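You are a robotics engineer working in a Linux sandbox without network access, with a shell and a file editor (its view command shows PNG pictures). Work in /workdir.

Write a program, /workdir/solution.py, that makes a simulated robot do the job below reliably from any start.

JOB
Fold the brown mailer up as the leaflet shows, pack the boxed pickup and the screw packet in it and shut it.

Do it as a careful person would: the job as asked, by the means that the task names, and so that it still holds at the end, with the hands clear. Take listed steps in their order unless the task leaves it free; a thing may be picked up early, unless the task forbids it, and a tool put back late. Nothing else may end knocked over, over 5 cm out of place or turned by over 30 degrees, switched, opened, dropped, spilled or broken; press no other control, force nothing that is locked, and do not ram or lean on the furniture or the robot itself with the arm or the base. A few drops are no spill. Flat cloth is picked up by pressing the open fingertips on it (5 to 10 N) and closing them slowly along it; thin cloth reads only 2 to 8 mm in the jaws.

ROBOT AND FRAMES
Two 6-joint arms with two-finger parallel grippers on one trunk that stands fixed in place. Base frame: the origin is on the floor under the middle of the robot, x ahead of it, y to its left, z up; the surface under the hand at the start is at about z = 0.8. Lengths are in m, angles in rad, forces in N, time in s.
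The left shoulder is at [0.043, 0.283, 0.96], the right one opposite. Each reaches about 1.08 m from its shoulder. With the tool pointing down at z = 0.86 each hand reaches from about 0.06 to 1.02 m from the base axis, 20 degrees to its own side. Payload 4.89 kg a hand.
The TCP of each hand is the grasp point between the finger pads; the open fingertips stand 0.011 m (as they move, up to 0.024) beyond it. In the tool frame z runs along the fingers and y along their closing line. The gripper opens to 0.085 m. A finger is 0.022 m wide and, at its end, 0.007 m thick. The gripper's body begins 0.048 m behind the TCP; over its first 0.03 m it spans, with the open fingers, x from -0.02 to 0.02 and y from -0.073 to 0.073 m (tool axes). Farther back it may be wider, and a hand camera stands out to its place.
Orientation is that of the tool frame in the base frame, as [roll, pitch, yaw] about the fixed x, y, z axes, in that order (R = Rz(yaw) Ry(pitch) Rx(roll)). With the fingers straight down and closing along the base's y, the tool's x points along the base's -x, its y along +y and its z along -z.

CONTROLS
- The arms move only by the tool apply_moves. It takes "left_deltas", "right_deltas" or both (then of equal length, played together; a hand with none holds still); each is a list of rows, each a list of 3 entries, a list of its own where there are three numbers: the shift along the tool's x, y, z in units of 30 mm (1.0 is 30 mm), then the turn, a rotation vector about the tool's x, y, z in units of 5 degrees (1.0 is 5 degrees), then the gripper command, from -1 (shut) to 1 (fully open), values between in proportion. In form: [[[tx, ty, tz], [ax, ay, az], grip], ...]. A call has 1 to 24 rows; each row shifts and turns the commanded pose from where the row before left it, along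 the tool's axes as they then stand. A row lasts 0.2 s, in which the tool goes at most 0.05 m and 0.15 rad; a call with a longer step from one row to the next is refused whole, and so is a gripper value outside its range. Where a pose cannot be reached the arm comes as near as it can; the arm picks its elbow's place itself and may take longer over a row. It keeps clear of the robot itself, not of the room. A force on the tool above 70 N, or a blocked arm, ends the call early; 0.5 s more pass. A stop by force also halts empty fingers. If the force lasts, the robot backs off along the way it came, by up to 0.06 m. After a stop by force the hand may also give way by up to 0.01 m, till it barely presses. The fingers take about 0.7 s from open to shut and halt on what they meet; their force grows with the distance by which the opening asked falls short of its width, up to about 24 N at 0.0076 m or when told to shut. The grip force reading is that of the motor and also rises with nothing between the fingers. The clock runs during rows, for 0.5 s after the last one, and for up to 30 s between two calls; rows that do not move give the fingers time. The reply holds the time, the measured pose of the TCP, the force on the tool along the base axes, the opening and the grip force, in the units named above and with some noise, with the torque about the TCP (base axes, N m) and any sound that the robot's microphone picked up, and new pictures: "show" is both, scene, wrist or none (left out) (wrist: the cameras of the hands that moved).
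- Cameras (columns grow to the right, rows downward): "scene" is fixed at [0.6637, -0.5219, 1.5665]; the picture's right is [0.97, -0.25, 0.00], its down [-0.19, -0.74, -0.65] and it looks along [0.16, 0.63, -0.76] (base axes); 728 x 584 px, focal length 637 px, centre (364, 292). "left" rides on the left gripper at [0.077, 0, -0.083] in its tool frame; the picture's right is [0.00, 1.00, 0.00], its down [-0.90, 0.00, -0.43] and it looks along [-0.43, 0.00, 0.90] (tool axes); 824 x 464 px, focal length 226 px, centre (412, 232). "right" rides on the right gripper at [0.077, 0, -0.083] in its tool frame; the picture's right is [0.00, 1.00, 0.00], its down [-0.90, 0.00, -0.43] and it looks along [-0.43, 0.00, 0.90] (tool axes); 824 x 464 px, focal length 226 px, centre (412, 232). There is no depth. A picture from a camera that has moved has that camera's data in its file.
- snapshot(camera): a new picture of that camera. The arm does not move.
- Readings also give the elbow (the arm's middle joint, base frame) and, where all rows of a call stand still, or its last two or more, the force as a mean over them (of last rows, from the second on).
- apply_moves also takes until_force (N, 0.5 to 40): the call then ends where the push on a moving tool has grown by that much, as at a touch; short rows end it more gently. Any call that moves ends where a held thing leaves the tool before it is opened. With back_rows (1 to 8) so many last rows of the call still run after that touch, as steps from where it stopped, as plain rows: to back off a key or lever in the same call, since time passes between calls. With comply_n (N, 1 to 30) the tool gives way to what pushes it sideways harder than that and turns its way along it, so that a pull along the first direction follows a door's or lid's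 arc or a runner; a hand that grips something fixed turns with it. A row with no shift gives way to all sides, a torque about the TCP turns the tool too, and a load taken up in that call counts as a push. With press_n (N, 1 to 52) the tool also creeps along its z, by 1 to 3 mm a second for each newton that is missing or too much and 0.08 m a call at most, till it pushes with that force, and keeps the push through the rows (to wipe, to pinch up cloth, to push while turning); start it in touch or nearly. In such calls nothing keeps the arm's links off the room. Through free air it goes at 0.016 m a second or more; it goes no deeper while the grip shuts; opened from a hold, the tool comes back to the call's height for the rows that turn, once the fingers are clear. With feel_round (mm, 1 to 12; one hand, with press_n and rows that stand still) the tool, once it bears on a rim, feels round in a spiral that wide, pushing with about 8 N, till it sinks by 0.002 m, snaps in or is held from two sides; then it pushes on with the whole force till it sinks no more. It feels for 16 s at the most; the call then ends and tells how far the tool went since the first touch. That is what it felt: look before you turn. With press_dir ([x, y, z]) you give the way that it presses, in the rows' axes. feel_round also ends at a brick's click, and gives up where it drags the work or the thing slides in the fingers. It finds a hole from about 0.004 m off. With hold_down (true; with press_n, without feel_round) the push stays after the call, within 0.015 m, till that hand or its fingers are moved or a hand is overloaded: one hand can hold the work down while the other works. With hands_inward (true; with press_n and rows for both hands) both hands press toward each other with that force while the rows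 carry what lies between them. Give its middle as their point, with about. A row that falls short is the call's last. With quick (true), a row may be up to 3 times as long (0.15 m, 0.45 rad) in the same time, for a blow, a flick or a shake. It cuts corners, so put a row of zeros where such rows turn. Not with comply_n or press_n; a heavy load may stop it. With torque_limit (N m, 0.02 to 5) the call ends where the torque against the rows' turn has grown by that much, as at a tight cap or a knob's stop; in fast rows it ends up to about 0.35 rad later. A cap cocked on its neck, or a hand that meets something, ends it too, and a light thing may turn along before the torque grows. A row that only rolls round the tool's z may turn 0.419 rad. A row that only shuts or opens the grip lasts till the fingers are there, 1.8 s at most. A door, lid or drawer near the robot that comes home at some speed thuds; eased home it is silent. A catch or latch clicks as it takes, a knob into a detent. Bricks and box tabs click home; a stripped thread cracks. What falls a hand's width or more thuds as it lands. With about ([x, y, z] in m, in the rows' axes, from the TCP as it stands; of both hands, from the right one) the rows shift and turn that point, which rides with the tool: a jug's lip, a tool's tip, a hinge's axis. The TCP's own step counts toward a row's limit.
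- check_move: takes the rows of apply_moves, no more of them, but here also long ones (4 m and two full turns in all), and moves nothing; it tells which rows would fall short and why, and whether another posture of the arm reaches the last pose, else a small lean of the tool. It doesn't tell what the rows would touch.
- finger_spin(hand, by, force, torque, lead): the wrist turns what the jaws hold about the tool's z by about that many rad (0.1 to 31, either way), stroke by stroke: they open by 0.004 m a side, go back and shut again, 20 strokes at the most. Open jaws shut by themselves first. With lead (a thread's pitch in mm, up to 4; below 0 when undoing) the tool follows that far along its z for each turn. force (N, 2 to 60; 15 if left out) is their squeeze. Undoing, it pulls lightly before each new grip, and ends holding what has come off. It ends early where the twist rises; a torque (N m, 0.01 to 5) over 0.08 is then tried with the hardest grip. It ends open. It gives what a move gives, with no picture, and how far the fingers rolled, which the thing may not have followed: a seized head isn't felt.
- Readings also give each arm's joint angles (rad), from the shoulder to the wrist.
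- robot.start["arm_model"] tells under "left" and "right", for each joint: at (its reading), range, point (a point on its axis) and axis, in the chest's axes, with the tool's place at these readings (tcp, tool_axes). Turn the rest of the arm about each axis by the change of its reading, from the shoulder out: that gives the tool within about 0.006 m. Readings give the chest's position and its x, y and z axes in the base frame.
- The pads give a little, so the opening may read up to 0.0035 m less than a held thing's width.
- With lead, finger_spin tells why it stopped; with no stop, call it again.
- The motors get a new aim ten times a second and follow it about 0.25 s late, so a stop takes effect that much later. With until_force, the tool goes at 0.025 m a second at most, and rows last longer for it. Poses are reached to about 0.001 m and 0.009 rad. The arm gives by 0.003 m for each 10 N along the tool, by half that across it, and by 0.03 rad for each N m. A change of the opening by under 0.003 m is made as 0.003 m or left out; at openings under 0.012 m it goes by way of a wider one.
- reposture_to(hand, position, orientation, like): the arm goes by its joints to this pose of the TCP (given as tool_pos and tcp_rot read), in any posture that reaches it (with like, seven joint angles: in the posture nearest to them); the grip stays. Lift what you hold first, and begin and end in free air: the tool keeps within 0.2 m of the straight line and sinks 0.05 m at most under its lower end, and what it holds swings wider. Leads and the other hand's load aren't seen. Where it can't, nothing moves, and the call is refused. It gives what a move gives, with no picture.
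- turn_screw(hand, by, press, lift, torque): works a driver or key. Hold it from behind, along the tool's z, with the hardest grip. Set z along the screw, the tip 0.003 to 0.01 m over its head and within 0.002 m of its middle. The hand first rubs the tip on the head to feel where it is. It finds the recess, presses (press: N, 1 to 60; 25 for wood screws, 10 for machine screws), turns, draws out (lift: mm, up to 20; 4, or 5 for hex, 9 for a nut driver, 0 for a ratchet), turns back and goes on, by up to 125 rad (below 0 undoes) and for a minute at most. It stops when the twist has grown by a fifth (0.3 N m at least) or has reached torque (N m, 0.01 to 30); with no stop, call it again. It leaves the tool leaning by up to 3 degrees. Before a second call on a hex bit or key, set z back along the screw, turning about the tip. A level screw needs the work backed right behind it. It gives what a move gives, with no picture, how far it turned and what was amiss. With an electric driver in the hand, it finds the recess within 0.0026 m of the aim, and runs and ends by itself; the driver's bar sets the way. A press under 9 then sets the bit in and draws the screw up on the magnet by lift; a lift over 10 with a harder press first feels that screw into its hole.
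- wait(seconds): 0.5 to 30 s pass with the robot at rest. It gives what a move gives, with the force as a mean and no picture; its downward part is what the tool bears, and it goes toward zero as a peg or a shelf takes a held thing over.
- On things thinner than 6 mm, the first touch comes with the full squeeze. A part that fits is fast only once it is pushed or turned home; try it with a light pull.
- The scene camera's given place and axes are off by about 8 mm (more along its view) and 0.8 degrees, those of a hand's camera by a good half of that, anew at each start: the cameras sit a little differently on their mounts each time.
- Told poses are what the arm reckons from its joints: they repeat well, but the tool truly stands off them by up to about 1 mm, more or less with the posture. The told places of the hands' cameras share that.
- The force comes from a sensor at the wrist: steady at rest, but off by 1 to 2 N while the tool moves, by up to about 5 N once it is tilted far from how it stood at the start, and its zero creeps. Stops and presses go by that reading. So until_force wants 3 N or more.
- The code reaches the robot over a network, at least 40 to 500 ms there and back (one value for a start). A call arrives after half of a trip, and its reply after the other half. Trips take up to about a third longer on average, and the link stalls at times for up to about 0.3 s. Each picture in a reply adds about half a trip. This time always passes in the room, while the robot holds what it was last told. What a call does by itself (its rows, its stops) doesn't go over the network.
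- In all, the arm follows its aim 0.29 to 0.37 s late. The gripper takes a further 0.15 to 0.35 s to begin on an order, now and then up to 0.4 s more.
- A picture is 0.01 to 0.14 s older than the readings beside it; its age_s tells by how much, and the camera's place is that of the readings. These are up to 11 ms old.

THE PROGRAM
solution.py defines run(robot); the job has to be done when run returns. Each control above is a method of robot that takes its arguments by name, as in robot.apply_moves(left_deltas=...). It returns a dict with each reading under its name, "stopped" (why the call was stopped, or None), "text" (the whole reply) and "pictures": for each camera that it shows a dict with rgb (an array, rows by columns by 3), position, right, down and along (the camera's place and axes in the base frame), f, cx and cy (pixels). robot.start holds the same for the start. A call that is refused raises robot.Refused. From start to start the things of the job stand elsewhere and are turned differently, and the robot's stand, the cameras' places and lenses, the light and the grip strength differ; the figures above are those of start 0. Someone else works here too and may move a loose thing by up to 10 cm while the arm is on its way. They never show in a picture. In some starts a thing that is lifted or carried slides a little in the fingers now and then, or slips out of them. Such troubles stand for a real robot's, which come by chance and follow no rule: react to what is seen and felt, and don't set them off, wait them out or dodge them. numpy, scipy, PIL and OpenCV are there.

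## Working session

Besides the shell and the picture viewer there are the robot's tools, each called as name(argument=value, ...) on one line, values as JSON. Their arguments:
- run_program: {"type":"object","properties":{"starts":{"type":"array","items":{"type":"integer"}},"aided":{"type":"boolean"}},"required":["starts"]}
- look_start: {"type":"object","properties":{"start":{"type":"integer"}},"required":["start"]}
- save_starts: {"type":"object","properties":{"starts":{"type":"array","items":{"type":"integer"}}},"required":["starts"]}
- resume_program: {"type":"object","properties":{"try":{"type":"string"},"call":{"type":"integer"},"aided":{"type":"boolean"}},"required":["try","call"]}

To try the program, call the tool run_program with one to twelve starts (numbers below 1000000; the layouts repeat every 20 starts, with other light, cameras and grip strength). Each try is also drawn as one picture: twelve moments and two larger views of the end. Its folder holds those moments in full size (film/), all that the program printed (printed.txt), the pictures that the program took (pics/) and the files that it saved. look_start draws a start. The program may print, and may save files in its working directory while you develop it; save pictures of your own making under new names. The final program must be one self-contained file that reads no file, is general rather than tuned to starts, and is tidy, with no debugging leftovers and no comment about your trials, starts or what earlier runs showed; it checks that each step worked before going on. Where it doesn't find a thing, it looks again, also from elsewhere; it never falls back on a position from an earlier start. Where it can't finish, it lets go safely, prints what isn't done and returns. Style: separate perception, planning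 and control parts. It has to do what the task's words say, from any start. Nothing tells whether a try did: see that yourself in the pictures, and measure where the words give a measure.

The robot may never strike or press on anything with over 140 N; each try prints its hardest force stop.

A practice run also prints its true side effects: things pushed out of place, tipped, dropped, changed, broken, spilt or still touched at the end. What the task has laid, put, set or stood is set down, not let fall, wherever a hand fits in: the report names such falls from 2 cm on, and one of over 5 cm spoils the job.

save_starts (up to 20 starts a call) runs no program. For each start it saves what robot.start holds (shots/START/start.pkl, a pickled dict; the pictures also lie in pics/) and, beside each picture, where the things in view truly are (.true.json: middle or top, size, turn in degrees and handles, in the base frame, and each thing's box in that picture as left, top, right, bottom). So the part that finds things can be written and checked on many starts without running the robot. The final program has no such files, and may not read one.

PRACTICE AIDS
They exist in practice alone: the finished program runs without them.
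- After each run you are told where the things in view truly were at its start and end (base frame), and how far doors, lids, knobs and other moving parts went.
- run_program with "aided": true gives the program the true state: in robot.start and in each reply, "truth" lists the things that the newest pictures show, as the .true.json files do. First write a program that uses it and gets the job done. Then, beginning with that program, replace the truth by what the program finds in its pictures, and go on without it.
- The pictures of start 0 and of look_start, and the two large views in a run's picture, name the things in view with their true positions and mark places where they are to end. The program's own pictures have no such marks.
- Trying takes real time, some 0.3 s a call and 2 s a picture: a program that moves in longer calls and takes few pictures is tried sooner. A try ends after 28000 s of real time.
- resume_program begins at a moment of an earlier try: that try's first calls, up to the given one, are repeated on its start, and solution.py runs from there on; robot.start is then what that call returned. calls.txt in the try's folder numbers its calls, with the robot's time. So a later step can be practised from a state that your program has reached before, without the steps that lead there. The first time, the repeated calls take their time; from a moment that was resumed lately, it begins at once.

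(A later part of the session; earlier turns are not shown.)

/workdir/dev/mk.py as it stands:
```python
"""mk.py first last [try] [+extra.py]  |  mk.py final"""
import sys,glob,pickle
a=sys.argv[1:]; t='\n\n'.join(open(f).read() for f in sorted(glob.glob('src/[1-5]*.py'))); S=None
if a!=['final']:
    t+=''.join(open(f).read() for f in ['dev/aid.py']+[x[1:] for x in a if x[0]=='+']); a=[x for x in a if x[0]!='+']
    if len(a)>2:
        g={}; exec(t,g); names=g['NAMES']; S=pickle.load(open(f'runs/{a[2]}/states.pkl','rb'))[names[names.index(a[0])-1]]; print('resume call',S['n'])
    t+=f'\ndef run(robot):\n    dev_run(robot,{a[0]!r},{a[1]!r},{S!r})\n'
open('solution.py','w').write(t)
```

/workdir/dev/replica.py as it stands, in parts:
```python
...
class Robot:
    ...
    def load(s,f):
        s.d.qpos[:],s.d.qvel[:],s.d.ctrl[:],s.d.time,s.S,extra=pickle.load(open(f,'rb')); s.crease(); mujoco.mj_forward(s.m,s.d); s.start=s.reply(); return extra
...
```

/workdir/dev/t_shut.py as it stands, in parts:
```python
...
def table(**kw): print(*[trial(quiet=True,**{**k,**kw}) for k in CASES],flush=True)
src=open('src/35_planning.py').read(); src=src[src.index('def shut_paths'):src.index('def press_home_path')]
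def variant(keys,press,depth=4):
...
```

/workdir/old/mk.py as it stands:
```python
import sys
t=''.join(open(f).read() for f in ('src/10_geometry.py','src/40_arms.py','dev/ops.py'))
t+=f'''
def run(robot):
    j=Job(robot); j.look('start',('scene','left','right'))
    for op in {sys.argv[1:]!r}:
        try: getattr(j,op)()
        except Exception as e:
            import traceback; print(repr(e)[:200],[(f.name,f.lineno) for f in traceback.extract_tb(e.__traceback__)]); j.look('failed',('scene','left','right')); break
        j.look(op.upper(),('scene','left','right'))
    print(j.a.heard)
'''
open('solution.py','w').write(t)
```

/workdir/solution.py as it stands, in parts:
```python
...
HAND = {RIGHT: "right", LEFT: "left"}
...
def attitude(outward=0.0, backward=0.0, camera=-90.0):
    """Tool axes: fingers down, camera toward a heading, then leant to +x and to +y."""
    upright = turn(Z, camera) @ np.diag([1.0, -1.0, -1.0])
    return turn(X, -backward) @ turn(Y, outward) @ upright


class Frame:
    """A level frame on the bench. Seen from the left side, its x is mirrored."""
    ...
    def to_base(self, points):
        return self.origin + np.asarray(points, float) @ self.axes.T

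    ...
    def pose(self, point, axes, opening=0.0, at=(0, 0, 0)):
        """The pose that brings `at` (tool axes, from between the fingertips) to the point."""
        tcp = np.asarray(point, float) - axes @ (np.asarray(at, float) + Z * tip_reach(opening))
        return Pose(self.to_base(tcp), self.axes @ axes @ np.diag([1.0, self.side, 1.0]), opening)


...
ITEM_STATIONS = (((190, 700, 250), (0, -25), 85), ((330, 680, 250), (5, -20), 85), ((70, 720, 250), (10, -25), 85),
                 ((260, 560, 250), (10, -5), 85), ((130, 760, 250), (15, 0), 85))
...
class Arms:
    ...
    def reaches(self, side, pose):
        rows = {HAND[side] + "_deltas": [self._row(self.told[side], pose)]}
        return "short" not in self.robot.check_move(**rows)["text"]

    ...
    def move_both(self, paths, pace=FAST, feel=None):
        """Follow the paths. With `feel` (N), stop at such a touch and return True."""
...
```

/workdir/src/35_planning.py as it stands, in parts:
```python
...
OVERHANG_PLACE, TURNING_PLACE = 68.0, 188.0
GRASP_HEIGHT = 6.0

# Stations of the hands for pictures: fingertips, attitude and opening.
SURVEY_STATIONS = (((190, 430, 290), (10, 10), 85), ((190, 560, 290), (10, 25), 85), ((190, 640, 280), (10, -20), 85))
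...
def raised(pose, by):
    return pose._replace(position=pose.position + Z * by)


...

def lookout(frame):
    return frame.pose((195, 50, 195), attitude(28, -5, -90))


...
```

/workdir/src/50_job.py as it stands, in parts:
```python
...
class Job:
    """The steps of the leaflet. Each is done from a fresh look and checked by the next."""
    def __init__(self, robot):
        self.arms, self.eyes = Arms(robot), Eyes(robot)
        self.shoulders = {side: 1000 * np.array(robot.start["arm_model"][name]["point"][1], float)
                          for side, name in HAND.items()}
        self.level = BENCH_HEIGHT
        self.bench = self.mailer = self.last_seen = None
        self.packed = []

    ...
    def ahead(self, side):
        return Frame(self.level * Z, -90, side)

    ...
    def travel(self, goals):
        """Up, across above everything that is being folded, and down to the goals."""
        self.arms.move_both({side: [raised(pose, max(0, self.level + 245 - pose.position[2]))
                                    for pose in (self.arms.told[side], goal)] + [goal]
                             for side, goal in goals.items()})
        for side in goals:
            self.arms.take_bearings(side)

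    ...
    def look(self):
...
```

View /workdir/view/p.jpg

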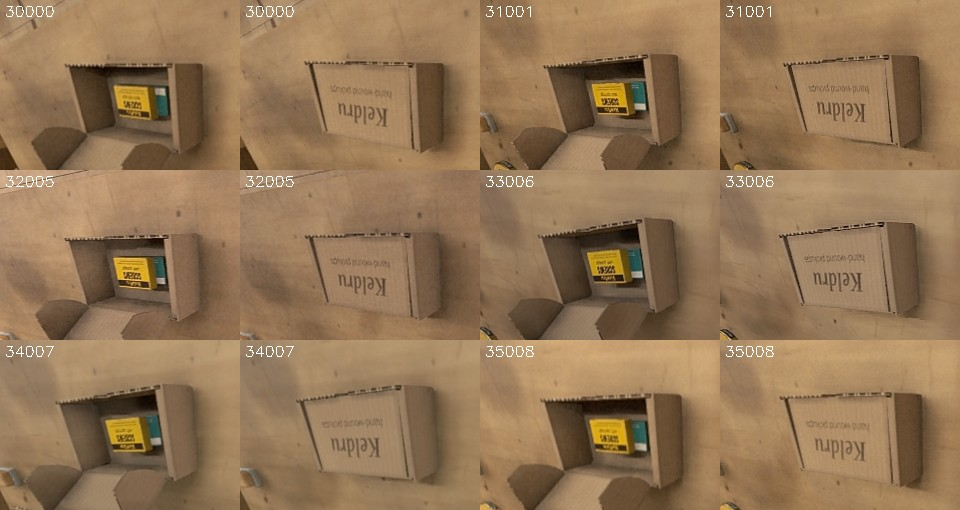

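run_program(starts=[40012,41013,42014,43017,44018,45019])

```text
start 40012: the program ran to its end; ended at 1107 s after 460 calls; force stops 0; side effects: none; picture: runs/066_start40012/film.png
truly, at the start (base frame, m): brown mailer middle [0.712, 0.116, 0.801], turned -62.0 degrees; boxed pickup middle [0.875, 0.375, 0.809], turned -68.0 degrees; brown mailer inside top [0.715, 0.118, 0.803], turned -62.0 degrees; screw packet middle [0.955, -0.07, 0.808], turned -82.0 degrees; brown mailer left inner wall middle [0.626, 0.278, 0.801], turned to -0.0 degrees (shut 90.0, open 0.0); brown mailer left wall top middle [0.641, 0.249, 0.801], turned to -0.0 degrees (shut 90.0, open 0.0); brown mailer left outer wall middle [0.656, 0.22, 0.801], turned to -0.0 degrees (shut 90.0, open 0.0); brown mailer right front ear middle [0.695, -0.011, 0.801], turned to -0.0 degrees (shut 90.0, open 0.0); brown mailer left back ear middle [0.728, 0.244, 0.801], turned to 0.0 degrees (shut 90.0, open 0.0); brown mailer left front ear middle [0.597, 0.174, 0.801], turned to -0.0 degrees (shut 90.0, open 0.0); brown mailer front wall middle [0.645, 0.081, 0.801], turned to -0.0 degrees (shut 90.0, open 0.0); brown mailer left lid wing middle [0.798, 0.273, 0.801], turned to 0.0 degrees (shut 90.0, open 0.0); brown mailer right inner wall middle [0.798, -0.045, 0.801], turned to -0.0 degrees (shut 90.0, open 0.0); brown mailer right wall top middle [0.783, -0.017, 0.801], turned to -0.0 degrees (shut 90.0, open 0.0); brown mailer right outer wall middle [0.767, 0.012, 0.801], turned to -0.0 degrees (shut 90.0, open 0.0); felt polishing block middle [0.81, -0.35, 0.818], turned -81.0 degrees
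truly, at the end (base frame, m): brown mailer right wall top middle [0.488, -0.089, 0.861], turned to 89.6 degrees (shut 90.0, open 0.0); brown mailer left wall top middle [0.487, 0.082, 0.861], turned to 89.3 degrees (shut 90.0, open 0.0); brown mailer right outer wall middle [0.488, -0.092, 0.831], turned to 89.5 degrees (shut 90.0, open 0.0); brown mailer left outer wall middle [0.487, 0.085, 0.831], turned to 89.5 degrees (shut 90.0, open 0.0); brown mailer right lid wing middle [0.49, -0.081, 0.837], turned to 89.6 degrees (shut 90.0, open 0.0); brown mailer left lid wing middle [0.489, 0.073, 0.837], turned to 90.9 degrees (shut 90.0, open 0.0); brown mailer right inner wall middle [0.488, -0.085, 0.832], turned to 89.7 degrees (shut 90.0, open 0.0); brown mailer left inner wall middle [0.487, 0.078, 0.832], turned to 90.0 degrees (shut 90.0, open 0.0); brown mailer lid middle [0.488, -0.003, 0.858], turned to 91.4 degrees (shut 90.0, open 0.0); brown mailer back wall middle [0.534, -0.003, 0.831], turned to 91.3 degrees (shut 90.0, open 0.0); brown mailer tuck flap middle [0.444, -0.004, 0.83], turned to 88.2 degrees (shut 90.0, open 0.0); brown mailer front wall middle [0.441, -0.004, 0.831], turned to 89.1 degrees (shut 90.0, open 0.0); cloths drawer middle [0.623, -0.126, 0.671], slid to 0.0 (shut 0.0, open 0.336); felt polishing block middle [0.81, -0.35, 0.818], turned -81.0 degrees; strings drawer middle [0.535, 0.448, 0.671], slid to 0.0 (shut 0.0, open 0.336)
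truly, parts that move: brown mailer left inner wall turns from 90 (shut) to 0 (open) degrees: -0 at the start, -0 to 108.6 on the way, 90 at the end; brown mailer left wall top turns from 90 (shut) to 0 (open) degrees: -0 at the start, -0.4 to 99 on the way, 89.3 at the end; brown mailer left outer wall turns from 90 (shut) to 0 (open) degrees: -0 at the start, -0.6 to 90.4 on the way, 89.5 at the end; brown mailer right front ear turns from 90 (shut) to 0 (open) degrees: -0 at the start, -25 to 160.6 on the way, 89.4 at the end; brown mailer left back ear turns from 90 (shut) to 0 (open) degrees: 0 at the start, -22.8 to 164.7 on the way, 89.4 at the end; brown mailer left front ear turns from 90 (shut) to 0 (open) degrees: -0 at the start, -25 to 165.6 on the way, 89.4 at the end; brown mailer front wall turns from 90 (shut) to 0 (open) degrees: -0 at the start, -0 to 145.3 on the way, 89.1 at the end; brown mailer left lid wing turns from 90 (shut) to 0 (open) degrees: 0 at the start, -1 to 165.9 on the way, 90.9 at the end
The mailer is folded, packed and shut.

start 41013: the program ran to its end; ended at 1326 s after 493 calls; force stops 0; side effects: none; picture: runs/066_start41013/film.png
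truly, at the start (base frame, m): brown mailer middle [0.629, -0.102, 0.801], turned -83.0 degrees; boxed pickup middle [0.871, 0.053, 0.809], turned -164.0 degrees; brown mailer inside top [0.633, -0.101, 0.803], turned -83.0 degrees; screw packet middle [0.763, -0.382, 0.808], turned -101.0 degrees; brown mailer right inner wall middle [0.65, -0.283, 0.801], turned to -0.0 degrees (shut 90.0, open 0.0); brown mailer right wall top middle [0.647, -0.251, 0.801], turned to -0.0 degrees (shut 90.0, open 0.0); brown mailer right outer wall middle [0.643, -0.219, 0.801], turned to -0.0 degrees (shut 90.0, open 0.0); felt polishing block middle [0.539, -0.557, 0.818], turned -104.0 degrees; open wax tin middle [0.695, -0.595, 0.81], turned -104.0 degrees; brown mailer right front ear middle [0.567, -0.215, 0.801], turned to -0.0 degrees (shut 90.0, open 0.0); brown mailer right back ear middle [0.715, -0.197, 0.801], turned to 0.0 degrees (shut 90.0, open 0.0); mailer leaflet middle [0.968, -0.331, 0.943], turned -104.0 degrees; brown mailer right lid wing middle [0.79, -0.182, 0.801], turned to 0.0 degrees (shut 90.0, open 0.0); polishing cloth middle [0.86, -0.623, 0.804], its own corners [[0.819, -0.553, 0.801], [0.816, -0.559, 0.803], [0.819, -0.56, 0.804], [0.827, -0.557, 0.805]], 28% lying open; brown mailer front wall middle [0.554, -0.11, 0.801], turned to -0.0 degrees (shut 90.0, open 0.0); brown mailer back wall middle [0.705, -0.093, 0.801], turned to -0.0 degrees (shut 90.0, open 0.0)
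truly, at the end (base frame, m): brown mailer right wall top middle [0.517, -0.092, 0.861], turned to 90.3 degrees (shut 90.0, open 0.0); brown mailer left wall top middle [0.515, 0.079, 0.861], turned to 89.4 degrees (shut 90.0, open 0.0); brown mailer right outer wall middle [0.517, -0.095, 0.831], turned to 89.5 degrees (shut 90.0, open 0.0); brown mailer left outer wall middle [0.515, 0.082, 0.831], turned to 89.5 degrees (shut 90.0, open 0.0); brown mailer right lid wing middle [0.518, -0.083, 0.837], turned to 90.8 degrees (shut 90.0, open 0.0); brown mailer left lid wing middle [0.517, 0.07, 0.837], turned to 91.0 degrees (shut 90.0, open 0.0); brown mailer right inner wall middle [0.517, -0.088, 0.832], turned to 89.0 degrees (shut 90.0, open 0.0); brown mailer left inner wall middle [0.515, 0.075, 0.832], turned to 89.9 degrees (shut 90.0, open 0.0); brown mailer lid middle [0.516, -0.006, 0.858], turned to 91.4 degrees (shut 90.0, open 0.0); brown mailer back wall middle [0.562, -0.006, 0.831], turned to 91.3 degrees (shut 90.0, open 0.0); brown mailer tuck flap middle [0.472, -0.007, 0.83], turned to 88.1 degrees (shut 90.0, open 0.0); brown mailer front wall middle [0.469, -0.007, 0.831], turned to 89.1 degrees (shut 90.0, open 0.0); cloths drawer middle [0.452, -0.277, 0.671], slid to 0.0 (shut 0.0, open 0.336); felt polishing block middle [0.539, -0.557, 0.818], turned -104.0 degrees; mailer leaflet middle [0.968, -0.331, 0.943], turned -104.0 degrees
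truly, parts that move: brown mailer right inner wall turns from 90 (shut) to 0 (open) degrees: -0 at the start, -0 to 108.8 on the way, 89 at the end; brown mailer right wall top turns from 90 (shut) to 0 (open) degrees: -0 at the start, -0 to 98.1 on the way, 90.3 at the end; brown mailer right outer wall turns from 90 (shut) to 0 (open) degrees: -0 at the start, -0 to 90.4 on the way, 89.5 at the end; brown mailer right front ear turns from 90 (shut) to 0 (open) degrees: -0 at the start, -27.9 to 164.9 on the way, 89.4 at the end; brown mailer right back ear turns from 90 (shut) to 0 (open) degrees: 0 at the start, -22.2 to 158.4 on the way, 89.4 at the end; brown mailer right lid wing turns from 90 (shut) to 0 (open) degrees: 0 at the start, 0 to 164 on the way, 90.8 at the end; brown mailer front wall turns from 90 (shut) to 0 (open) degrees: -0 at the start, -0 to 146.9 on the way, 89.1 at the end; brown mailer back wall turns from 90 (shut) to 0 (open) degrees: -0 at the start, -0 to 145.8 on the way, 91.3 at the end
The mailer is folded, packed and shut.

start 42014: the program ran to its end; ended at 1204 s after 472 calls; force stops 0; side effects: none; picture: runs/066_start42014/film.png
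truly, at the start (base frame, m): brown mailer middle [0.728, -0.005, 0.801], turned -67.0 degrees; boxed pickup middle [0.873, 0.305, 0.809], turned -80.0 degrees; brown mailer inside top [0.732, -0.003, 0.803], turned -67.0 degrees; screw packet middle [0.941, -0.126, 0.808], turned -82.0 degrees; brown mailer right front ear middle [0.7, -0.13, 0.801], turned to -0.0 degrees (shut 90.0, open 0.0); brown mailer front wall middle [0.658, -0.034, 0.801], turned to -0.0 degrees (shut 90.0, open 0.0); brown mailer right outer wall middle [0.774, -0.114, 0.801], turned to -0.0 degrees (shut 90.0, open 0.0); brown mailer left inner wall middle [0.658, 0.164, 0.801], turned to -0.0 degrees (shut 90.0, open 0.0); brown mailer right wall top middle [0.786, -0.144, 0.801], turned to -0.0 degrees (shut 90.0, open 0.0); brown mailer right inner wall middle [0.798, -0.174, 0.801], turned to -0.0 degrees (shut 90.0, open 0.0); brown mailer left wall top middle [0.67, 0.134, 0.801], turned to -0.0 degrees (shut 90.0, open 0.0); brown mailer left front ear middle [0.619, 0.064, 0.801], turned to -0.0 degrees (shut 90.0, open 0.0); brown mailer left outer wall middle [0.683, 0.104, 0.801], turned to -0.0 degrees (shut 90.0, open 0.0); brown mailer right back ear middle [0.837, -0.073, 0.801], turned to 0.0 degrees (shut 90.0, open 0.0); brown mailer left back ear middle [0.756, 0.121, 0.801], turned to 0.0 degrees (shut 90.0, open 0.0); brown mailer back wall middle [0.798, 0.025, 0.801], turned to -0.0 degrees (shut 90.0, open 0.0)
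truly, at the end (base frame, m): brown mailer left wall top middle [0.51, 0.079, 0.861], turned to 89.8 degrees (shut 90.0, open 0.0); brown mailer right wall top middle [0.498, -0.091, 0.861], turned to 88.2 degrees (shut 90.0, open 0.0); brown mailer left outer wall middle [0.51, 0.083, 0.831], turned to 89.5 degrees (shut 90.0, open 0.0); brown mailer left lid wing middle [0.511, 0.071, 0.837], turned to 90.5 degrees (shut 90.0, open 0.0); brown mailer left inner wall middle [0.509, 0.075, 0.832], turned to 89.5 degrees (shut 90.0, open 0.0); brown mailer right outer wall middle [0.498, -0.094, 0.831], turned to 89.5 degrees (shut 90.0, open 0.0); brown mailer right lid wing middle [0.5, -0.083, 0.837], turned to 89.9 degrees (shut 90.0, open 0.0); brown mailer right inner wall middle [0.498, -0.087, 0.832], turned to 91.1 degrees (shut 90.0, open 0.0); brown mailer lid middle [0.504, -0.006, 0.858], turned to 91.5 degrees (shut 90.0, open 0.0); brown mailer back wall middle [0.549, -0.009, 0.831], turned to 91.3 degrees (shut 90.0, open 0.0); brown mailer tuck flap middle [0.46, -0.003, 0.83], turned to 88.1 degrees (shut 90.0, open 0.0); brown mailer front wall middle [0.457, -0.003, 0.831], turned to 89.1 degrees (shut 90.0, open 0.0); cloths drawer middle [0.612, -0.188, 0.671], slid to 0.0 (shut 0.0, open 0.336); felt polishing block middle [0.796, -0.416, 0.818], turned -82.0 degrees; strings drawer middle [0.535, 0.387, 0.671], slid to 0.0 (shut 0.0, open 0.336)
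truly, parts that move: brown mailer right front ear turns from 90 (shut) to 0 (open) degrees: -0 at the start, -28.7 to 161.6 on the way, 89.4 at the end; brown mailer front wall turns from 90 (shut) to 0 (open) degrees: -0 at the start, -0 to 147.1 on the way, 89.1 at the end; brown mailer right outer wall turns from 90 (shut) to 0 (open) degrees: -0 at the start, -0 to 90.4 on the way, 89.5 at the end; brown mailer left inner wall turns from 90 (shut) to 0 (open) degrees: -0 at the start, -0 to 108.5 on the way, 89.5 at the end; brown mailer right wall top turns from 90 (shut) to 0 (open) degrees: -0 at the start, -0 to 98.2 on the way, 88.2 at the end; brown mailer right inner wall turns from 90 (shut) to 0 (open) degrees: -0 at the start, -0 to 108.2 on the way, 91.1 at the end; brown mailer left wall top turns from 90 (shut) to 0 (open) degrees: -0 at the start, -0.4 to 98.9 on the way, 89.8 at the end; brown mailer left front ear turns from 90 (shut) to 0 (open) degrees: -0 at the start, -28.7 to 166.8 on the way, 89.4 at the end
The mailer is folded, packed and shut.

start 43017: the program ran to its end; ended at 1267 s after 529 calls; force stops 0; side effects: none; picture: runs/066_start43017/film.png
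truly, at the start (base frame, m): brown mailer middle [0.758, -0.201, 0.801], turned 13.0 degrees; boxed pickup middle [0.919, 0.031, 0.809], turned -121.0 degrees; brown mailer inside top [0.757, -0.197, 0.803], turned 13.0 degrees; screw packet middle [0.815, -0.421, 0.808], turned -91.0 degrees; brown mailer left front ear middle [0.672, -0.297, 0.801], turned to -0.0 degrees (shut 90.0, open 0.0); brown mailer left inner wall middle [0.58, -0.241, 0.801], turned to -0.0 degrees (shut 90.0, open 0.0); brown mailer left wall top middle [0.611, -0.234, 0.801], turned to -0.0 degrees (shut 90.0, open 0.0); brown mailer left outer wall middle [0.643, -0.227, 0.801], turned to -0.0 degrees (shut 90.0, open 0.0); felt polishing block middle [0.64, -0.642, 0.818], turned -99.0 degrees; brown mailer tuck flap middle [0.71, 0.015, 0.801], turned to -0.0 degrees (shut 90.0, open 0.0); brown mailer front wall middle [0.775, -0.275, 0.801], turned to -0.0 degrees (shut 90.0, open 0.0); brown mailer left lid wing middle [0.63, -0.076, 0.801], turned to 0.0 degrees (shut 90.0, open 0.0); brown mailer left back ear middle [0.64, -0.151, 0.801], turned to 0.0 degrees (shut 90.0, open 0.0); brown mailer lid middle [0.725, -0.054, 0.801], turned to -0.0 degrees (shut 90.0, open 0.0); cloths drawer middle [0.532, -0.371, 0.671], slid to 0.0 (shut 0.0, open 0.336); open wax tin middle [0.798, -0.669, 0.81], turned -99.0 degrees
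truly, at the end (base frame, m): brown mailer left wall top middle [0.515, 0.078, 0.861], turned to 90.0 degrees (shut 90.0, open 0.0); brown mailer right wall top middle [0.504, -0.092, 0.86], turned to 90.5 degrees (shut 90.0, open 0.0); brown mailer left outer wall middle [0.515, 0.081, 0.831], turned to 89.5 degrees (shut 90.0, open 0.0); brown mailer left lid wing middle [0.516, 0.069, 0.837], turned to 91.6 degrees (shut 90.0, open 0.0); brown mailer left inner wall middle [0.514, 0.074, 0.832], turned to 89.3 degrees (shut 90.0, open 0.0); brown mailer right outer wall middle [0.504, -0.095, 0.831], turned to 89.5 degrees (shut 90.0, open 0.0); brown mailer right lid wing middle [0.506, -0.084, 0.837], turned to 89.3 degrees (shut 90.0, open 0.0); brown mailer right inner wall middle [0.504, -0.088, 0.832], turned to 88.8 degrees (shut 90.0, open 0.0); brown mailer lid middle [0.51, -0.007, 0.858], turned to 91.5 degrees (shut 90.0, open 0.0); brown mailer back wall middle [0.555, -0.01, 0.831], turned to 91.3 degrees (shut 90.0, open 0.0); brown mailer tuck flap middle [0.466, -0.004, 0.83], turned to 88.1 degrees (shut 90.0, open 0.0); brown mailer front wall middle [0.463, -0.004, 0.831], turned to 89.2 degrees (shut 90.0, open 0.0); strings drawer middle [0.626, 0.201, 0.671], slid to 0.0 (shut 0.0, open 0.336); cloths drawer middle [0.532, -0.371, 0.671], slid to 0.0 (shut 0.0, open 0.336); nine-volt battery middle [0.795, 0.501, 0.812], turned -99.0 degrees
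truly, parts that move: brown mailer left front ear turns from 90 (shut) to 0 (open) degrees: -0 at the start, -27.9 to 166.2 on the way, 89.4 at the end; brown mailer left inner wall turns from 90 (shut) to 0 (open) degrees: -0 at the start, -0 to 108.9 on the way, 89.3 at the end; brown mailer left wall top turns from 90 (shut) to 0 (open) degrees: -0 at the start, -0.3 to 98.7 on the way, 90 at the end; brown mailer left outer wall turns from 90 (shut) to 0 (open) degrees: -0 at the start, -0.6 to 90.4 on the way, 89.5 at the end; brown mailer tuck flap turns from 90 (shut) to 0 (open) degrees: -0 at the start, -4 to 131 on the way, 88.1 at the end; brown mailer front wall turns from 90 (shut) to 0 (open) degrees: -0 at the start, -0 to 146.9 on the way, 89.2 at the end; brown mailer left lid wing turns from 90 (shut) to 0 (open) degrees: 0 at the start, -1.6 to 166.3 on the way, 91.6 at the end; brown mailer left back ear turns from 90 (shut) to 0 (open) degrees: 0 at the start, -22.9 to 165.3 on the way, 89.4 at the end
The mailer is folded, packed and shut.

start 44018: the program ran to its end; ended at 1167 s after 490 calls; force stops 0; side effects: none; picture: runs/066_start44018/film.png
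truly, at the start (base frame, m): brown mailer middle [0.695, 0.039, 0.801], turned -43.0 degrees; boxed pickup middle [0.782, 0.36, 0.809], turned 4.0 degrees; brown mailer inside top [0.698, 0.042, 0.803], turned -43.0 degrees; screw packet middle [0.902, -0.037, 0.808], turned -63.0 degrees; brown mailer left inner wall middle [0.562, 0.163, 0.801], turned to -0.0 degrees (shut 90.0, open 0.0); brown mailer left lid wing middle [0.726, 0.216, 0.801], turned to 0.0 degrees (shut 90.0, open 0.0); brown mailer front wall middle [0.644, -0.017, 0.801], turned to -0.0 degrees (shut 90.0, open 0.0); brown mailer left back ear middle [0.669, 0.165, 0.801], turned to 0.0 degrees (shut 90.0, open 0.0); brown mailer left wall top middle [0.585, 0.142, 0.801], turned to -0.0 degrees (shut 90.0, open 0.0); brown mailer right front ear middle [0.722, -0.087, 0.801], turned to -0.0 degrees (shut 90.0, open 0.0); bench tuner switch middle [0.887, 0.443, 0.845], turned to -0.0 degrees (shut 0.0, open 50.0); brown mailer left outer wall middle [0.609, 0.119, 0.801], turned to -0.0 degrees (shut 90.0, open 0.0); brown mailer left front ear middle [0.568, 0.056, 0.801], turned to -0.0 degrees (shut 90.0, open 0.0); felt polishing block middle [0.779, -0.315, 0.818], turned -77.0 degrees; brown mailer right outer wall middle [0.782, -0.042, 0.801], turned to -0.0 degrees (shut 90.0, open 0.0); battery tester test button middle [0.877, 0.591, 0.842], slid to -0.0 (shut 0.0, open 0.004)
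truly, at the end (base frame, m): brown mailer left wall top middle [0.512, 0.078, 0.861], turned to 90.1 degrees (shut 90.0, open 0.0); brown mailer right wall top middle [0.505, -0.092, 0.861], turned to 89.1 degrees (shut 90.0, open 0.0); brown mailer left outer wall middle [0.512, 0.081, 0.831], turned to 89.5 degrees (shut 90.0, open 0.0); brown mailer left lid wing middle [0.513, 0.069, 0.837], turned to 92.1 degrees (shut 90.0, open 0.0); brown mailer right outer wall middle [0.505, -0.095, 0.831], turned to 89.5 degrees (shut 90.0, open 0.0); brown mailer right lid wing middle [0.507, -0.084, 0.837], turned to 89.0 degrees (shut 90.0, open 0.0); brown mailer left inner wall middle [0.512, 0.074, 0.832], turned to 89.2 degrees (shut 90.0, open 0.0); brown mailer right inner wall middle [0.506, -0.088, 0.832], turned to 90.2 degrees (shut 90.0, open 0.0); brown mailer lid middle [0.509, -0.007, 0.858], turned to 91.4 degrees (shut 90.0, open 0.0); brown mailer back wall middle [0.555, -0.009, 0.831], turned to 91.3 degrees (shut 90.0, open 0.0); brown mailer tuck flap middle [0.465, -0.005, 0.83], turned to 88.2 degrees (shut 90.0, open 0.0); brown mailer front wall middle [0.462, -0.005, 0.831], turned to 89.1 degrees (shut 90.0, open 0.0); felt polishing block middle [0.779, -0.315, 0.818], turned -77.0 degrees; open wax tin middle [0.935, -0.279, 0.81], turned -77.0 degrees; bench tuner switch middle [0.887, 0.443, 0.845], turned to -0.0 degrees (shut 0.0, open 50.0)
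truly, parts that move: brown mailer left inner wall turns from 90 (shut) to 0 (open) degrees: -0 at the start, -0 to 109.1 on the way, 89.2 at the end; brown mailer left lid wing turns from 90 (shut) to 0 (open) degrees: 0 at the start, -0.9 to 167.5 on the way, 92.1 at the end; brown mailer front wall turns from 90 (shut) to 0 (open) degrees: -0 at the start, -0 to 146.8 on the way, 89.1 at the end; brown mailer left back ear turns from 90 (shut) to 0 (open) degrees: 0 at the start, -24.6 to 165.9 on the way, 89.4 at the end; brown mailer left wall top turns from 90 (shut) to 0 (open) degrees: -0 at the start, -0.4 to 98.8 on the way, 90.1 at the end; brown mailer right front ear turns from 90 (shut) to 0 (open) degrees: -0 at the start, -27.9 to 163.5 on the way, 89.4 at the end; bench tuner switch turns from 0 (shut) to 50 (open) degrees: -0 at the start, -0 to -0 on the way, -0 at the end; brown mailer left outer wall turns from 90 (shut) to 0 (open) degrees: -0 at the start, -0.5 to 90.4 on the way, 89.5 at the end
The mailer is folded, packed and shut.

start 45019: the program ran to its end; ended at 1170 s after 412 calls; force stops 0; side effects: none; picture: runs/066_start45019/film.png
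truly, at the start (base frame, m): brown mailer middle [0.713, -0.105, 0.801], turned 33.0 degrees; boxed pickup middle [0.949, 0.162, 0.809], turned -63.0 degrees; brown mailer inside top [0.711, -0.102, 0.803], turned 33.0 degrees; screw packet middle [0.838, -0.27, 0.808], turned -100.0 degrees; brown mailer left inner wall middle [0.56, -0.205, 0.801], turned to -0.0 degrees (shut 90.0, open 0.0); brown mailer left wall top middle [0.587, -0.188, 0.801], turned to -0.0 degrees (shut 90.0, open 0.0); felt polishing block middle [0.631, -0.497, 0.818], turned -102.0 degrees; brown mailer left front ear middle [0.666, -0.225, 0.801], turned to -0.0 degrees (shut 90.0, open 0.0); brown mailer left outer wall middle [0.614, -0.17, 0.801], turned to -0.0 degrees (shut 90.0, open 0.0); brown mailer left back ear middle [0.584, -0.101, 0.801], turned to 0.0 degrees (shut 90.0, open 0.0); brown mailer front wall middle [0.754, -0.169, 0.801], turned to -0.0 degrees (shut 90.0, open 0.0); brown mailer left lid wing middle [0.549, -0.034, 0.801], turned to 0.0 degrees (shut 90.0, open 0.0); cloths drawer middle [0.536, -0.22, 0.671], slid to 0.0 (shut 0.0, open 0.336); brown mailer back wall middle [0.671, -0.042, 0.801], turned to -0.0 degrees (shut 90.0, open 0.0); open wax tin middle [0.787, -0.531, 0.81], turned -102.0 degrees
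truly, at the end (base frame, m): brown mailer middle [0.515, -0.001, 0.801], turned -91.0 degrees; boxed pickup middle [0.89, 0.174, 0.809], turned -63.0 degrees; brown mailer inside top [0.519, -0.001, 0.803], turned -91.0 degrees; screw packet middle [0.838, -0.27, 0.808], turned -100.0 degrees; brown mailer right lid wing middle [0.584, -0.1, 0.899], turned to 0.2 degrees (shut 90.0, open 0.0); brown mailer right wall top middle [0.514, -0.086, 0.861], turned to 88.8 degrees (shut 90.0, open 0.0); brown mailer tuck flap middle [0.623, -0.002, 0.959], turned to -1.5 degrees (shut 90.0, open 0.0); bench tuner switch middle [1.051, 0.143, 0.845], turned to -0.0 degrees (shut 0.0, open 50.0); brown mailer right outer wall middle [0.514, -0.089, 0.831], turned to 89.5 degrees (shut 90.0, open 0.0); brown mailer lid middle [0.586, -0.001, 0.899], turned to -30.7 degrees (shut 90.0, open 0.0); battery tester test button middle [1.105, 0.281, 0.842], slid to -0.0 (shut 0.0, open 0.004); brown mailer back wall middle [0.562, -0.001, 0.831], turned to 89.2 degrees (shut 90.0, open 0.0); brown mailer front wall middle [0.468, 0.0, 0.831], turned to 90.2 degrees (shut 90.0, open 0.0); brown mailer left lid wing middle [0.586, 0.097, 0.898], turned to 0.1 degrees (shut 90.0, open 0.0); brown mailer left wall top middle [0.516, 0.085, 0.861], turned to 88.9 degrees (shut 90.0, open 0.0); battery tester middle [1.147, 0.311, 0.865], turned -102.0 degrees
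truly, parts that move: brown mailer left inner wall turns from 90 (shut) to 0 (open) degrees: -0 at the start, -0 to 108.5 on the way, 90.4 at the end; brown mailer left wall top turns from 90 (shut) to 0 (open) degrees: -0 at the start, -0.3 to 98.3 on the way, 88.9 at the end; brown mailer left front ear turns from 90 (shut) to 0 (open) degrees: -0 at the start, -27.9 to 165.2 on the way, 89.4 at the end; brown mailer left outer wall turns from 90 (shut) to 0 (open) degrees: -0 at the start, -0 to 90.4 on the way, 89.5 at the end; brown mailer left back ear turns from 90 (shut) to 0 (open) degrees: 0 at the start, -22.3 to 166.5 on the way, 89.4 at the end; brown mailer front wall turns from 90 (shut) to 0 (open) degrees: -0 at the start, -0 to 146.8 on the way, 90.2 at the end; brown mailer left lid wing turns from 90 (shut) to 0 (open) degrees: 0 at the start, 0 to 0.2 on the way, 0.1 at the end; cloths drawer slides from 0 (shut) to 336 (open) mm: 0 at the start, 0 to 0 on the way, 0 at the end
While trying to pack the boxed pickup: stopped in row 1 (left hand): the held thing left the tool; the commanded pose is now the measured one
Stopped: left hand out of reach, approached as far as the arm can: row 3 (row 3: joint 3 at its end (1 is at the shoulder); short by 0.034 m and 0.0 rad). Not done: pack the boxed pickup, pack the screw packet, fold the lid's right wing, fold the tuck flap, fold the lid's left wing, shut the lid.
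```

```bash
cd /workdir
tail -28 runs/066_start45019/calls.txt | tr '\n' ';'; echo; ls runs/066_start45019/pics | grep png | tail -8; ls runs/066_start45019/film; python3 - <<'E'
import json,glob
for f in sorted(glob.glob('runs/066_start45019/pics/*.json'))[-6:]:
    j=json.load(open(f)); print(f[-14:],j['position'],j['along'])
E
```

```text
385 1118.0 s snapshot;386 1118.7 s snapshot;387 1121.2 s apply_moves;388 1121.8 s snapshot;389 1122.5 s snapshot;390 1131.6 s apply_moves;391 1132.1 s snapshot;392 1132.9 s check_move;393 1136.0 s apply_moves;394 1137.7 s apply_moves;395 1140.0 s apply_moves;396 1141.7 s apply_moves;397 1143.8 s apply_moves;398 1145.6 s apply_moves;399 1149.1 s apply_moves;400 1149.7 s snapshot;401 1150.5 s check_move;402 1153.5 s apply_moves;403 1154.0 s snapshot;404 1156.0 s apply_moves;405 1156.6 s snapshot;406 1158.6 s apply_moves;407 1161.5 s apply_moves;408 1163.2 s apply_moves;409 1164.2 s apply_moves;410 1166.0 s apply_moves;411 1168.1 s apply_moves;412 1169.9 s apply_moves;
438_right.png
439_left.png
441_right.png
442_left.png
444_left.png
454_left.png
457_left.png
459_left.png
00_0s.png
01_45s.png
02_93s.png
03_127s.png
04_181s.png
05_267s.png
06_385s.png
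07_534s.png
08_735s.png
09_862s.png
10_1018s.png
11_1170s.png
441_right.json [0.4804, -0.2468, 1.084] [0.4974, 0.4203, -0.759]
/442_left.json [0.4808, 0.2438, 1.0835] [0.4962, -0.4286, -0.7551]
/444_left.json [0.5904, 0.1886, 1.1036] [0.7732, -0.0068, -0.6343]
/454_left.json [0.5909, 0.189, 1.1034] [0.7703, -0.004, -0.6376]
/457_left.json [0.8156, 0.2451, 1.046] [0.1773, -0.3478, -0.9207]
/459_left.json [0.8556, 0.2382, 0.9559] [0.1779, -0.3478, -0.9205]
```

View /workdir/runs/066_start45019/film.png

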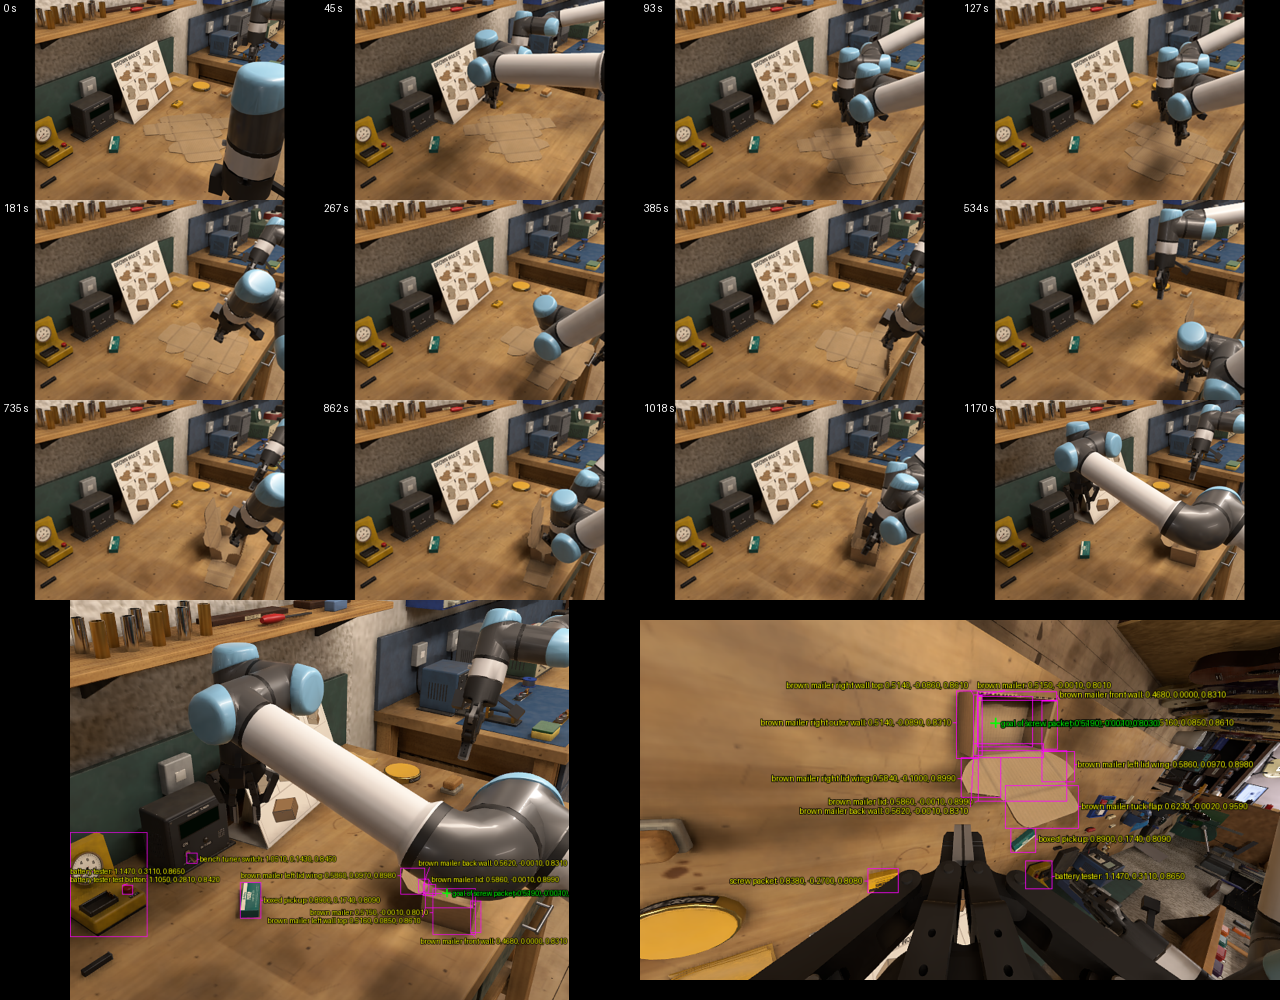

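```bash
cd /workdir && python3 - <<'E'
import pickle,glob,os
for n in range(20):
    f=f'shots/{n}/start.pkl'
    if os.path.exists(f):
        s=pickle.load(open(f,'rb')); print(n,s['chest position'],[round(v,3) for v in s['arm_model']['left']['point'][1]],end=' | ')
E
python3 - <<'E'
p='src/35_planning.py'; t=open(p).read()
t=t.replace('''GRASP_HEIGHT = 6.0
''','''GRASP_HEIGHT = 6.0
TRAVEL_HEIGHT, TRAVEL_REACH = 245.0, 720.0
''')
t=t.replace('''def lookout(frame):''','''def way_over(start, goal, level, shoulder):
    """Up, across above everything that is being folded, and down. A far hand has to draw in to rise."""
    away = (start.position - shoulder) * (1, 1, 0)
    drawn_in = start._replace(position=start.position - away * max(0, 1 - TRAVEL_REACH / np.linalg.norm(away)))
    return [raised(pose, max(0, level + TRAVEL_HEIGHT - pose.position[2])) for pose in (drawn_in, goal)] + [goal]


def lookout(frame):''')
open(p,'w').write(t)
p='src/50_job.py'; t=open(p).read()
a=t.index('        """Up, across above everything'); b=t.index('        for side in goals:\n            self.arms.take')
t=t[:a]+'''        self.arms.move_both({side: way_over(self.arms.told[side], goal, self.level, self.shoulders[side])
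                             for side, goal in goals.items()})
'''+t[b:]
open(p,'w').write(t)
E
python3 dev/mk.py final && cat >> solution.py <<'E'

def run(robot):
    j=Job(robot); a=j.arms; print(robot.start.get('chest position'),j.shoulders)
    for s in HAND:
        for z in (830,900,1045):
            out=[]
            for head in (-20,0,15):
                for lean in (-5,0,10):
                    lo,hi=600,1050
                    for _ in range(5):
                        d=(lo+hi)/2; f=Frame((*j.shoulders[s][:2],z),-s*head)
                        P=f.pose((d,0,0),attitude(-lean,0,0)); P=P._replace(position=f.to_base((d,0,0)))
                        lo,hi=(d,hi) if a.reaches(s,P) else (lo,d)
                    out.append(round(lo))
            print(HAND[s],z,out)
E
```

```text
0 [-0.0001, -0.0001, 0.9601] [0.043, 0.283, 0.0] | 1 [-0.0, 0.0, 0.9601] [0.034, 0.284, 0.0] | 2 [-0.0, 0.0001, 0.9599] [0.066, 0.282, 0.0] | 3 [-0.0, -0.0001, 0.9601] [0.08, 0.283, 0.0] | 4 [-0.0, 0.0001, 0.9599] [0.031, 0.285, 0.0] | 5 [-0.0, -0.0001, 0.9599] [0.155, 0.32, 0.0] | 6 [-0.0002, -0.0, 0.9598] [0.046, 0.283, 0.0] | 7 [-0.0001, -0.0001, 0.96] [0.055, 0.282, 0.0] | 8 [-0.0, 0.0001, 0.9601] [0.145, 0.311, 0.0] | 9 [-0.0001, -0.0001, 0.9601] [0.074, 0.283, 0.0] | 10 [0.0001, -0.0001, 0.9599] [0.028, 0.286, 0.0] | 11 [0.0, 0.0001, 0.9602] [0.04, 0.283, 0.0] | 12 [0.0001, 0.0001, 0.96] [0.053, 0.282, 0.0] | 13 [-0.0, 0.0002, 0.96] [0.154, 0.319, 0.0] | 14 [0.0002, -0.0, 0.96] [0.169, 0.336, 0.0] | 15 [0.0, -0.0, 0.96] [0.09, 0.285, 0.0] | 16 [-0.0001, -0.0001, 0.96] [0.003, 0.295, 0.0] | 17 [0.0002, 0.0, 0.9599] [0.028, 0.286, 0.0] | 18 [0.0002, -0.0, 0.9602] [0.079, 0.283, 0.0] | 19 [-0.0001, 0.0, 0.9601] [0.021, 0.288, 0.0] | 
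```

resume_program(try="066_start45019", call=1)

```text
start 45019: the program ran to its end; ended at 146 s after 270 calls; force stops 0; side effects: none; picture: runs/067_start45019/film.png
truly, at the start (base frame, m): brown mailer middle [0.713, -0.105, 0.801], turned 33.0 degrees; boxed pickup middle [0.949, 0.162, 0.809], turned -63.0 degrees; brown mailer inside top [0.711, -0.102, 0.803], turned 33.0 degrees; screw packet middle [0.838, -0.27, 0.808], turned -100.0 degrees; brown mailer left inner wall middle [0.56, -0.205, 0.801], turned to -0.0 degrees (shut 90.0, open 0.0); brown mailer left wall top middle [0.587, -0.188, 0.801], turned to -0.0 degrees (shut 90.0, open 0.0); felt polishing block middle [0.631, -0.497, 0.818], turned -102.0 degrees; brown mailer left front ear middle [0.666, -0.225, 0.801], turned to -0.0 degrees (shut 90.0, open 0.0); brown mailer left outer wall middle [0.614, -0.17, 0.801], turned to -0.0 degrees (shut 90.0, open 0.0); brown mailer left back ear middle [0.584, -0.101, 0.801], turned to 0.0 degrees (shut 90.0, open 0.0); brown mailer front wall middle [0.754, -0.169, 0.801], turned to -0.0 degrees (shut 90.0, open 0.0); brown mailer left lid wing middle [0.549, -0.034, 0.801], turned to 0.0 degrees (shut 90.0, open 0.0); cloths drawer middle [0.536, -0.22, 0.671], slid to 0.0 (shut 0.0, open 0.336); brown mailer back wall middle [0.671, -0.042, 0.801], turned to -0.0 degrees (shut 90.0, open 0.0); open wax tin middle [0.787, -0.531, 0.81], turned -102.0 degrees
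truly, at the end (base frame, m): brown mailer middle [0.713, -0.105, 0.801], turned 33.0 degrees; boxed pickup middle [0.949, 0.162, 0.809], turned -63.0 degrees; brown mailer inside top [0.711, -0.102, 0.803], turned 33.0 degrees; screw packet middle [0.838, -0.27, 0.808], turned -100.0 degrees; brown mailer left inner wall middle [0.56, -0.205, 0.801], turned to -0.0 degrees (shut 90.0, open 0.0); brown mailer left wall top middle [0.587, -0.188, 0.801], turned to -0.0 degrees (shut 90.0, open 0.0); brown mailer left back ear middle [0.584, -0.101, 0.801], turned to 0.0 degrees (shut 90.0, open 0.0); brown mailer left outer wall middle [0.614, -0.17, 0.801], turned to -0.0 degrees (shut 90.0, open 0.0); brown mailer tuck flap middle [0.592, 0.08, 0.801], turned to -0.0 degrees (shut 90.0, open 0.0); brown mailer left lid wing middle [0.549, -0.034, 0.801], turned to 0.0 degrees (shut 90.0, open 0.0); brown mailer left front ear middle [0.666, -0.225, 0.801], turned to -0.0 degrees (shut 90.0, open 0.0); brown mailer lid middle [0.63, 0.021, 0.801], turned to -0.0 degrees (shut 90.0, open 0.0); brown mailer back wall middle [0.671, -0.042, 0.801], turned to -0.0 degrees (shut 90.0, open 0.0); brown mailer right lid wing middle [0.713, 0.074, 0.801], turned to 0.0 degrees (shut 90.0, open 0.0); brown mailer front wall middle [0.754, -0.169, 0.801], turned to -0.0 degrees (shut 90.0, open 0.0); cloths drawer middle [0.536, -0.22, 0.671], slid to 0.0 (shut 0.0, open 0.336)
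truly, parts that move: brown mailer left inner wall turns from 90 (shut) to 0 (open) degrees: -0 at the start, -0 to -0 on the way, -0 at the end; brown mailer left wall top turns from 90 (shut) to 0 (open) degrees: -0 at the start, -0 to -0 on the way, -0 at the end; brown mailer left front ear turns from 90 (shut) to 0 (open) degrees: -0 at the start, -0 to -0 on the way, -0 at the end; brown mailer left outer wall turns from 90 (shut) to 0 (open) degrees: -0 at the start, -0 to -0 on the way, -0 at the end; brown mailer left back ear turns from 90 (shut) to 0 (open) degrees: 0 at the start, 0 to 0 on the way, 0 at the end; brown mailer front wall turns from 90 (shut) to 0 (open) degrees: -0 at the start, -0 to -0 on the way, -0 at the end; brown mailer left lid wing turns from 90 (shut) to 0 (open) degrees: 0 at the start, 0 to 0 on the way, 0 at the end; cloths drawer slides from 0 (shut) to 336 (open) mm: 0 at the start, 0 to 0 on the way, 0 at the end
[0.0001, 0.0, 0.9601] {1: array([  74.5, -282.8,    0. ]), -1: array([158.3, 323.1,   0. ])}
right 830 [600, 600, 600, 600, 600, 600, 600, 600, 600]
right 900 [600, 600, 600, 600, 600, 600, 600, 600, 600]
right 1045 [600, 600, 600, 600, 600, 600, 600, 600, 600]
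left 830 [769, 783, 825, 628, 656, 670, 600, 600, 600]
left 900 [755, 769, 825, 628, 656, 698, 600, 600, 600]
left 1045 [698, 727, 783, 628, 656, 684, 600, 600, 600]
```

```bash
cd /workdir && python3 - <<'E'
import pickle,glob,os
S={tuple(round(v,3) for h in('left','right') for v in [*s['arm_model'][h]['point'][0],*s['arm_model'][h]['axis'][0]]) for s in (pickle.load(open(f'shots/{n}/start.pkl','rb')) for n in range(20))}
print(S)
E
grep -n "shoulder" src/*.py | cut -c1-150
sed -i 's/\["point"\]\[1\]/["point"][0]/' src/50_job.py
python3 dev/mk.py final && cat >> solution.py <<'E'

def run(robot):
    j=Job(robot); a=j.arms; print(j.shoulders)
    for s in HAND:
        point,lean,o=ITEM_STATIONS[0]; j.travel({s:j.ahead(s).pose(point,attitude(*lean),o),-s:j.ahead(-s).pose((195,530,195),attitude(28,-5))})
        for z in (900,1045):
            out=[]
            for head in (0,30):
                for lean,cam in ((-5,-90),(-5,-175),(-5,-5),(15,-90),(15,-175),(15,-5)):
                    lo,hi=650,1050
                    for _ in range(5):
                        d=(lo+hi)/2; f=Frame((*j.shoulders[s][:2],z),-s*head-90)
                        P=f.pose((0,d,0),attitude(0,-lean,cam)); P=P._replace(position=f.to_base((0,d,0)))
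                        lo,hi=(d,hi) if a.reaches(s,P) else (lo,d)
                    out.append(round(lo))
            print(HAND[s],z,out)
E
```

```text
{(0.06, 0.42, 0.0, 0.0, 0.0, -1.0, 0.06, -0.42, 0.0, 0.0, 0.0, 1.0)}
src/35_planning.py:84:def way_over(start, goal, level, shoulder):
src/35_planning.py:86:    away = (start.position - shoulder) * (1, 1, 0)
src/35_planning.py:222:def toward(place, shoulder):
src/35_planning.py:223:    """A frame at the place, with y pointing away from the shoulder."""
src/35_planning.py:224:    away = place.origin - shoulder
src/35_planning.py:228:def plan_grasp(item, place, shoulder):
src/35_planning.py:230:    radial = toward(place, shoulder)
src/35_planning.py:234:    lean = np.interp(-radial.from_base(shoulder)[1], (740, 870), (-5, 15))
src/35_planning.py:241:def draw_nearer_path(item, place, shoulder):
src/35_planning.py:242:    radial = toward(place, shoulder)
src/35_planning.py:243:    axes = attitude(0, -np.interp(-radial.from_base(shoulder)[1], (890, 1020), (15, 45)))
src/50_job.py:15:        self.shoulders = {side: 1000 * np.array(robot.start["arm_model"][name]["point"][1], float)
src/50_job.py:39:        self.arms.move_both({side: way_over(self.arms.told[side], goal, self.level, self.shoulders[side])
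src/50_job.py:337:        path = draw_nearer_path(item, place, self.shoulders[item.hand])
src/50_job.py:346:            grasp = plan_grasp(item, place, self.shoulders[side])
src/50_job.py:355:            self.arms.move(side, raised(plan_grasp(item, place, self.shoulders[side]).pose, 40))
src/50_job.py:358:                return plan_grasp(item, place, self.shoulders[side])
```

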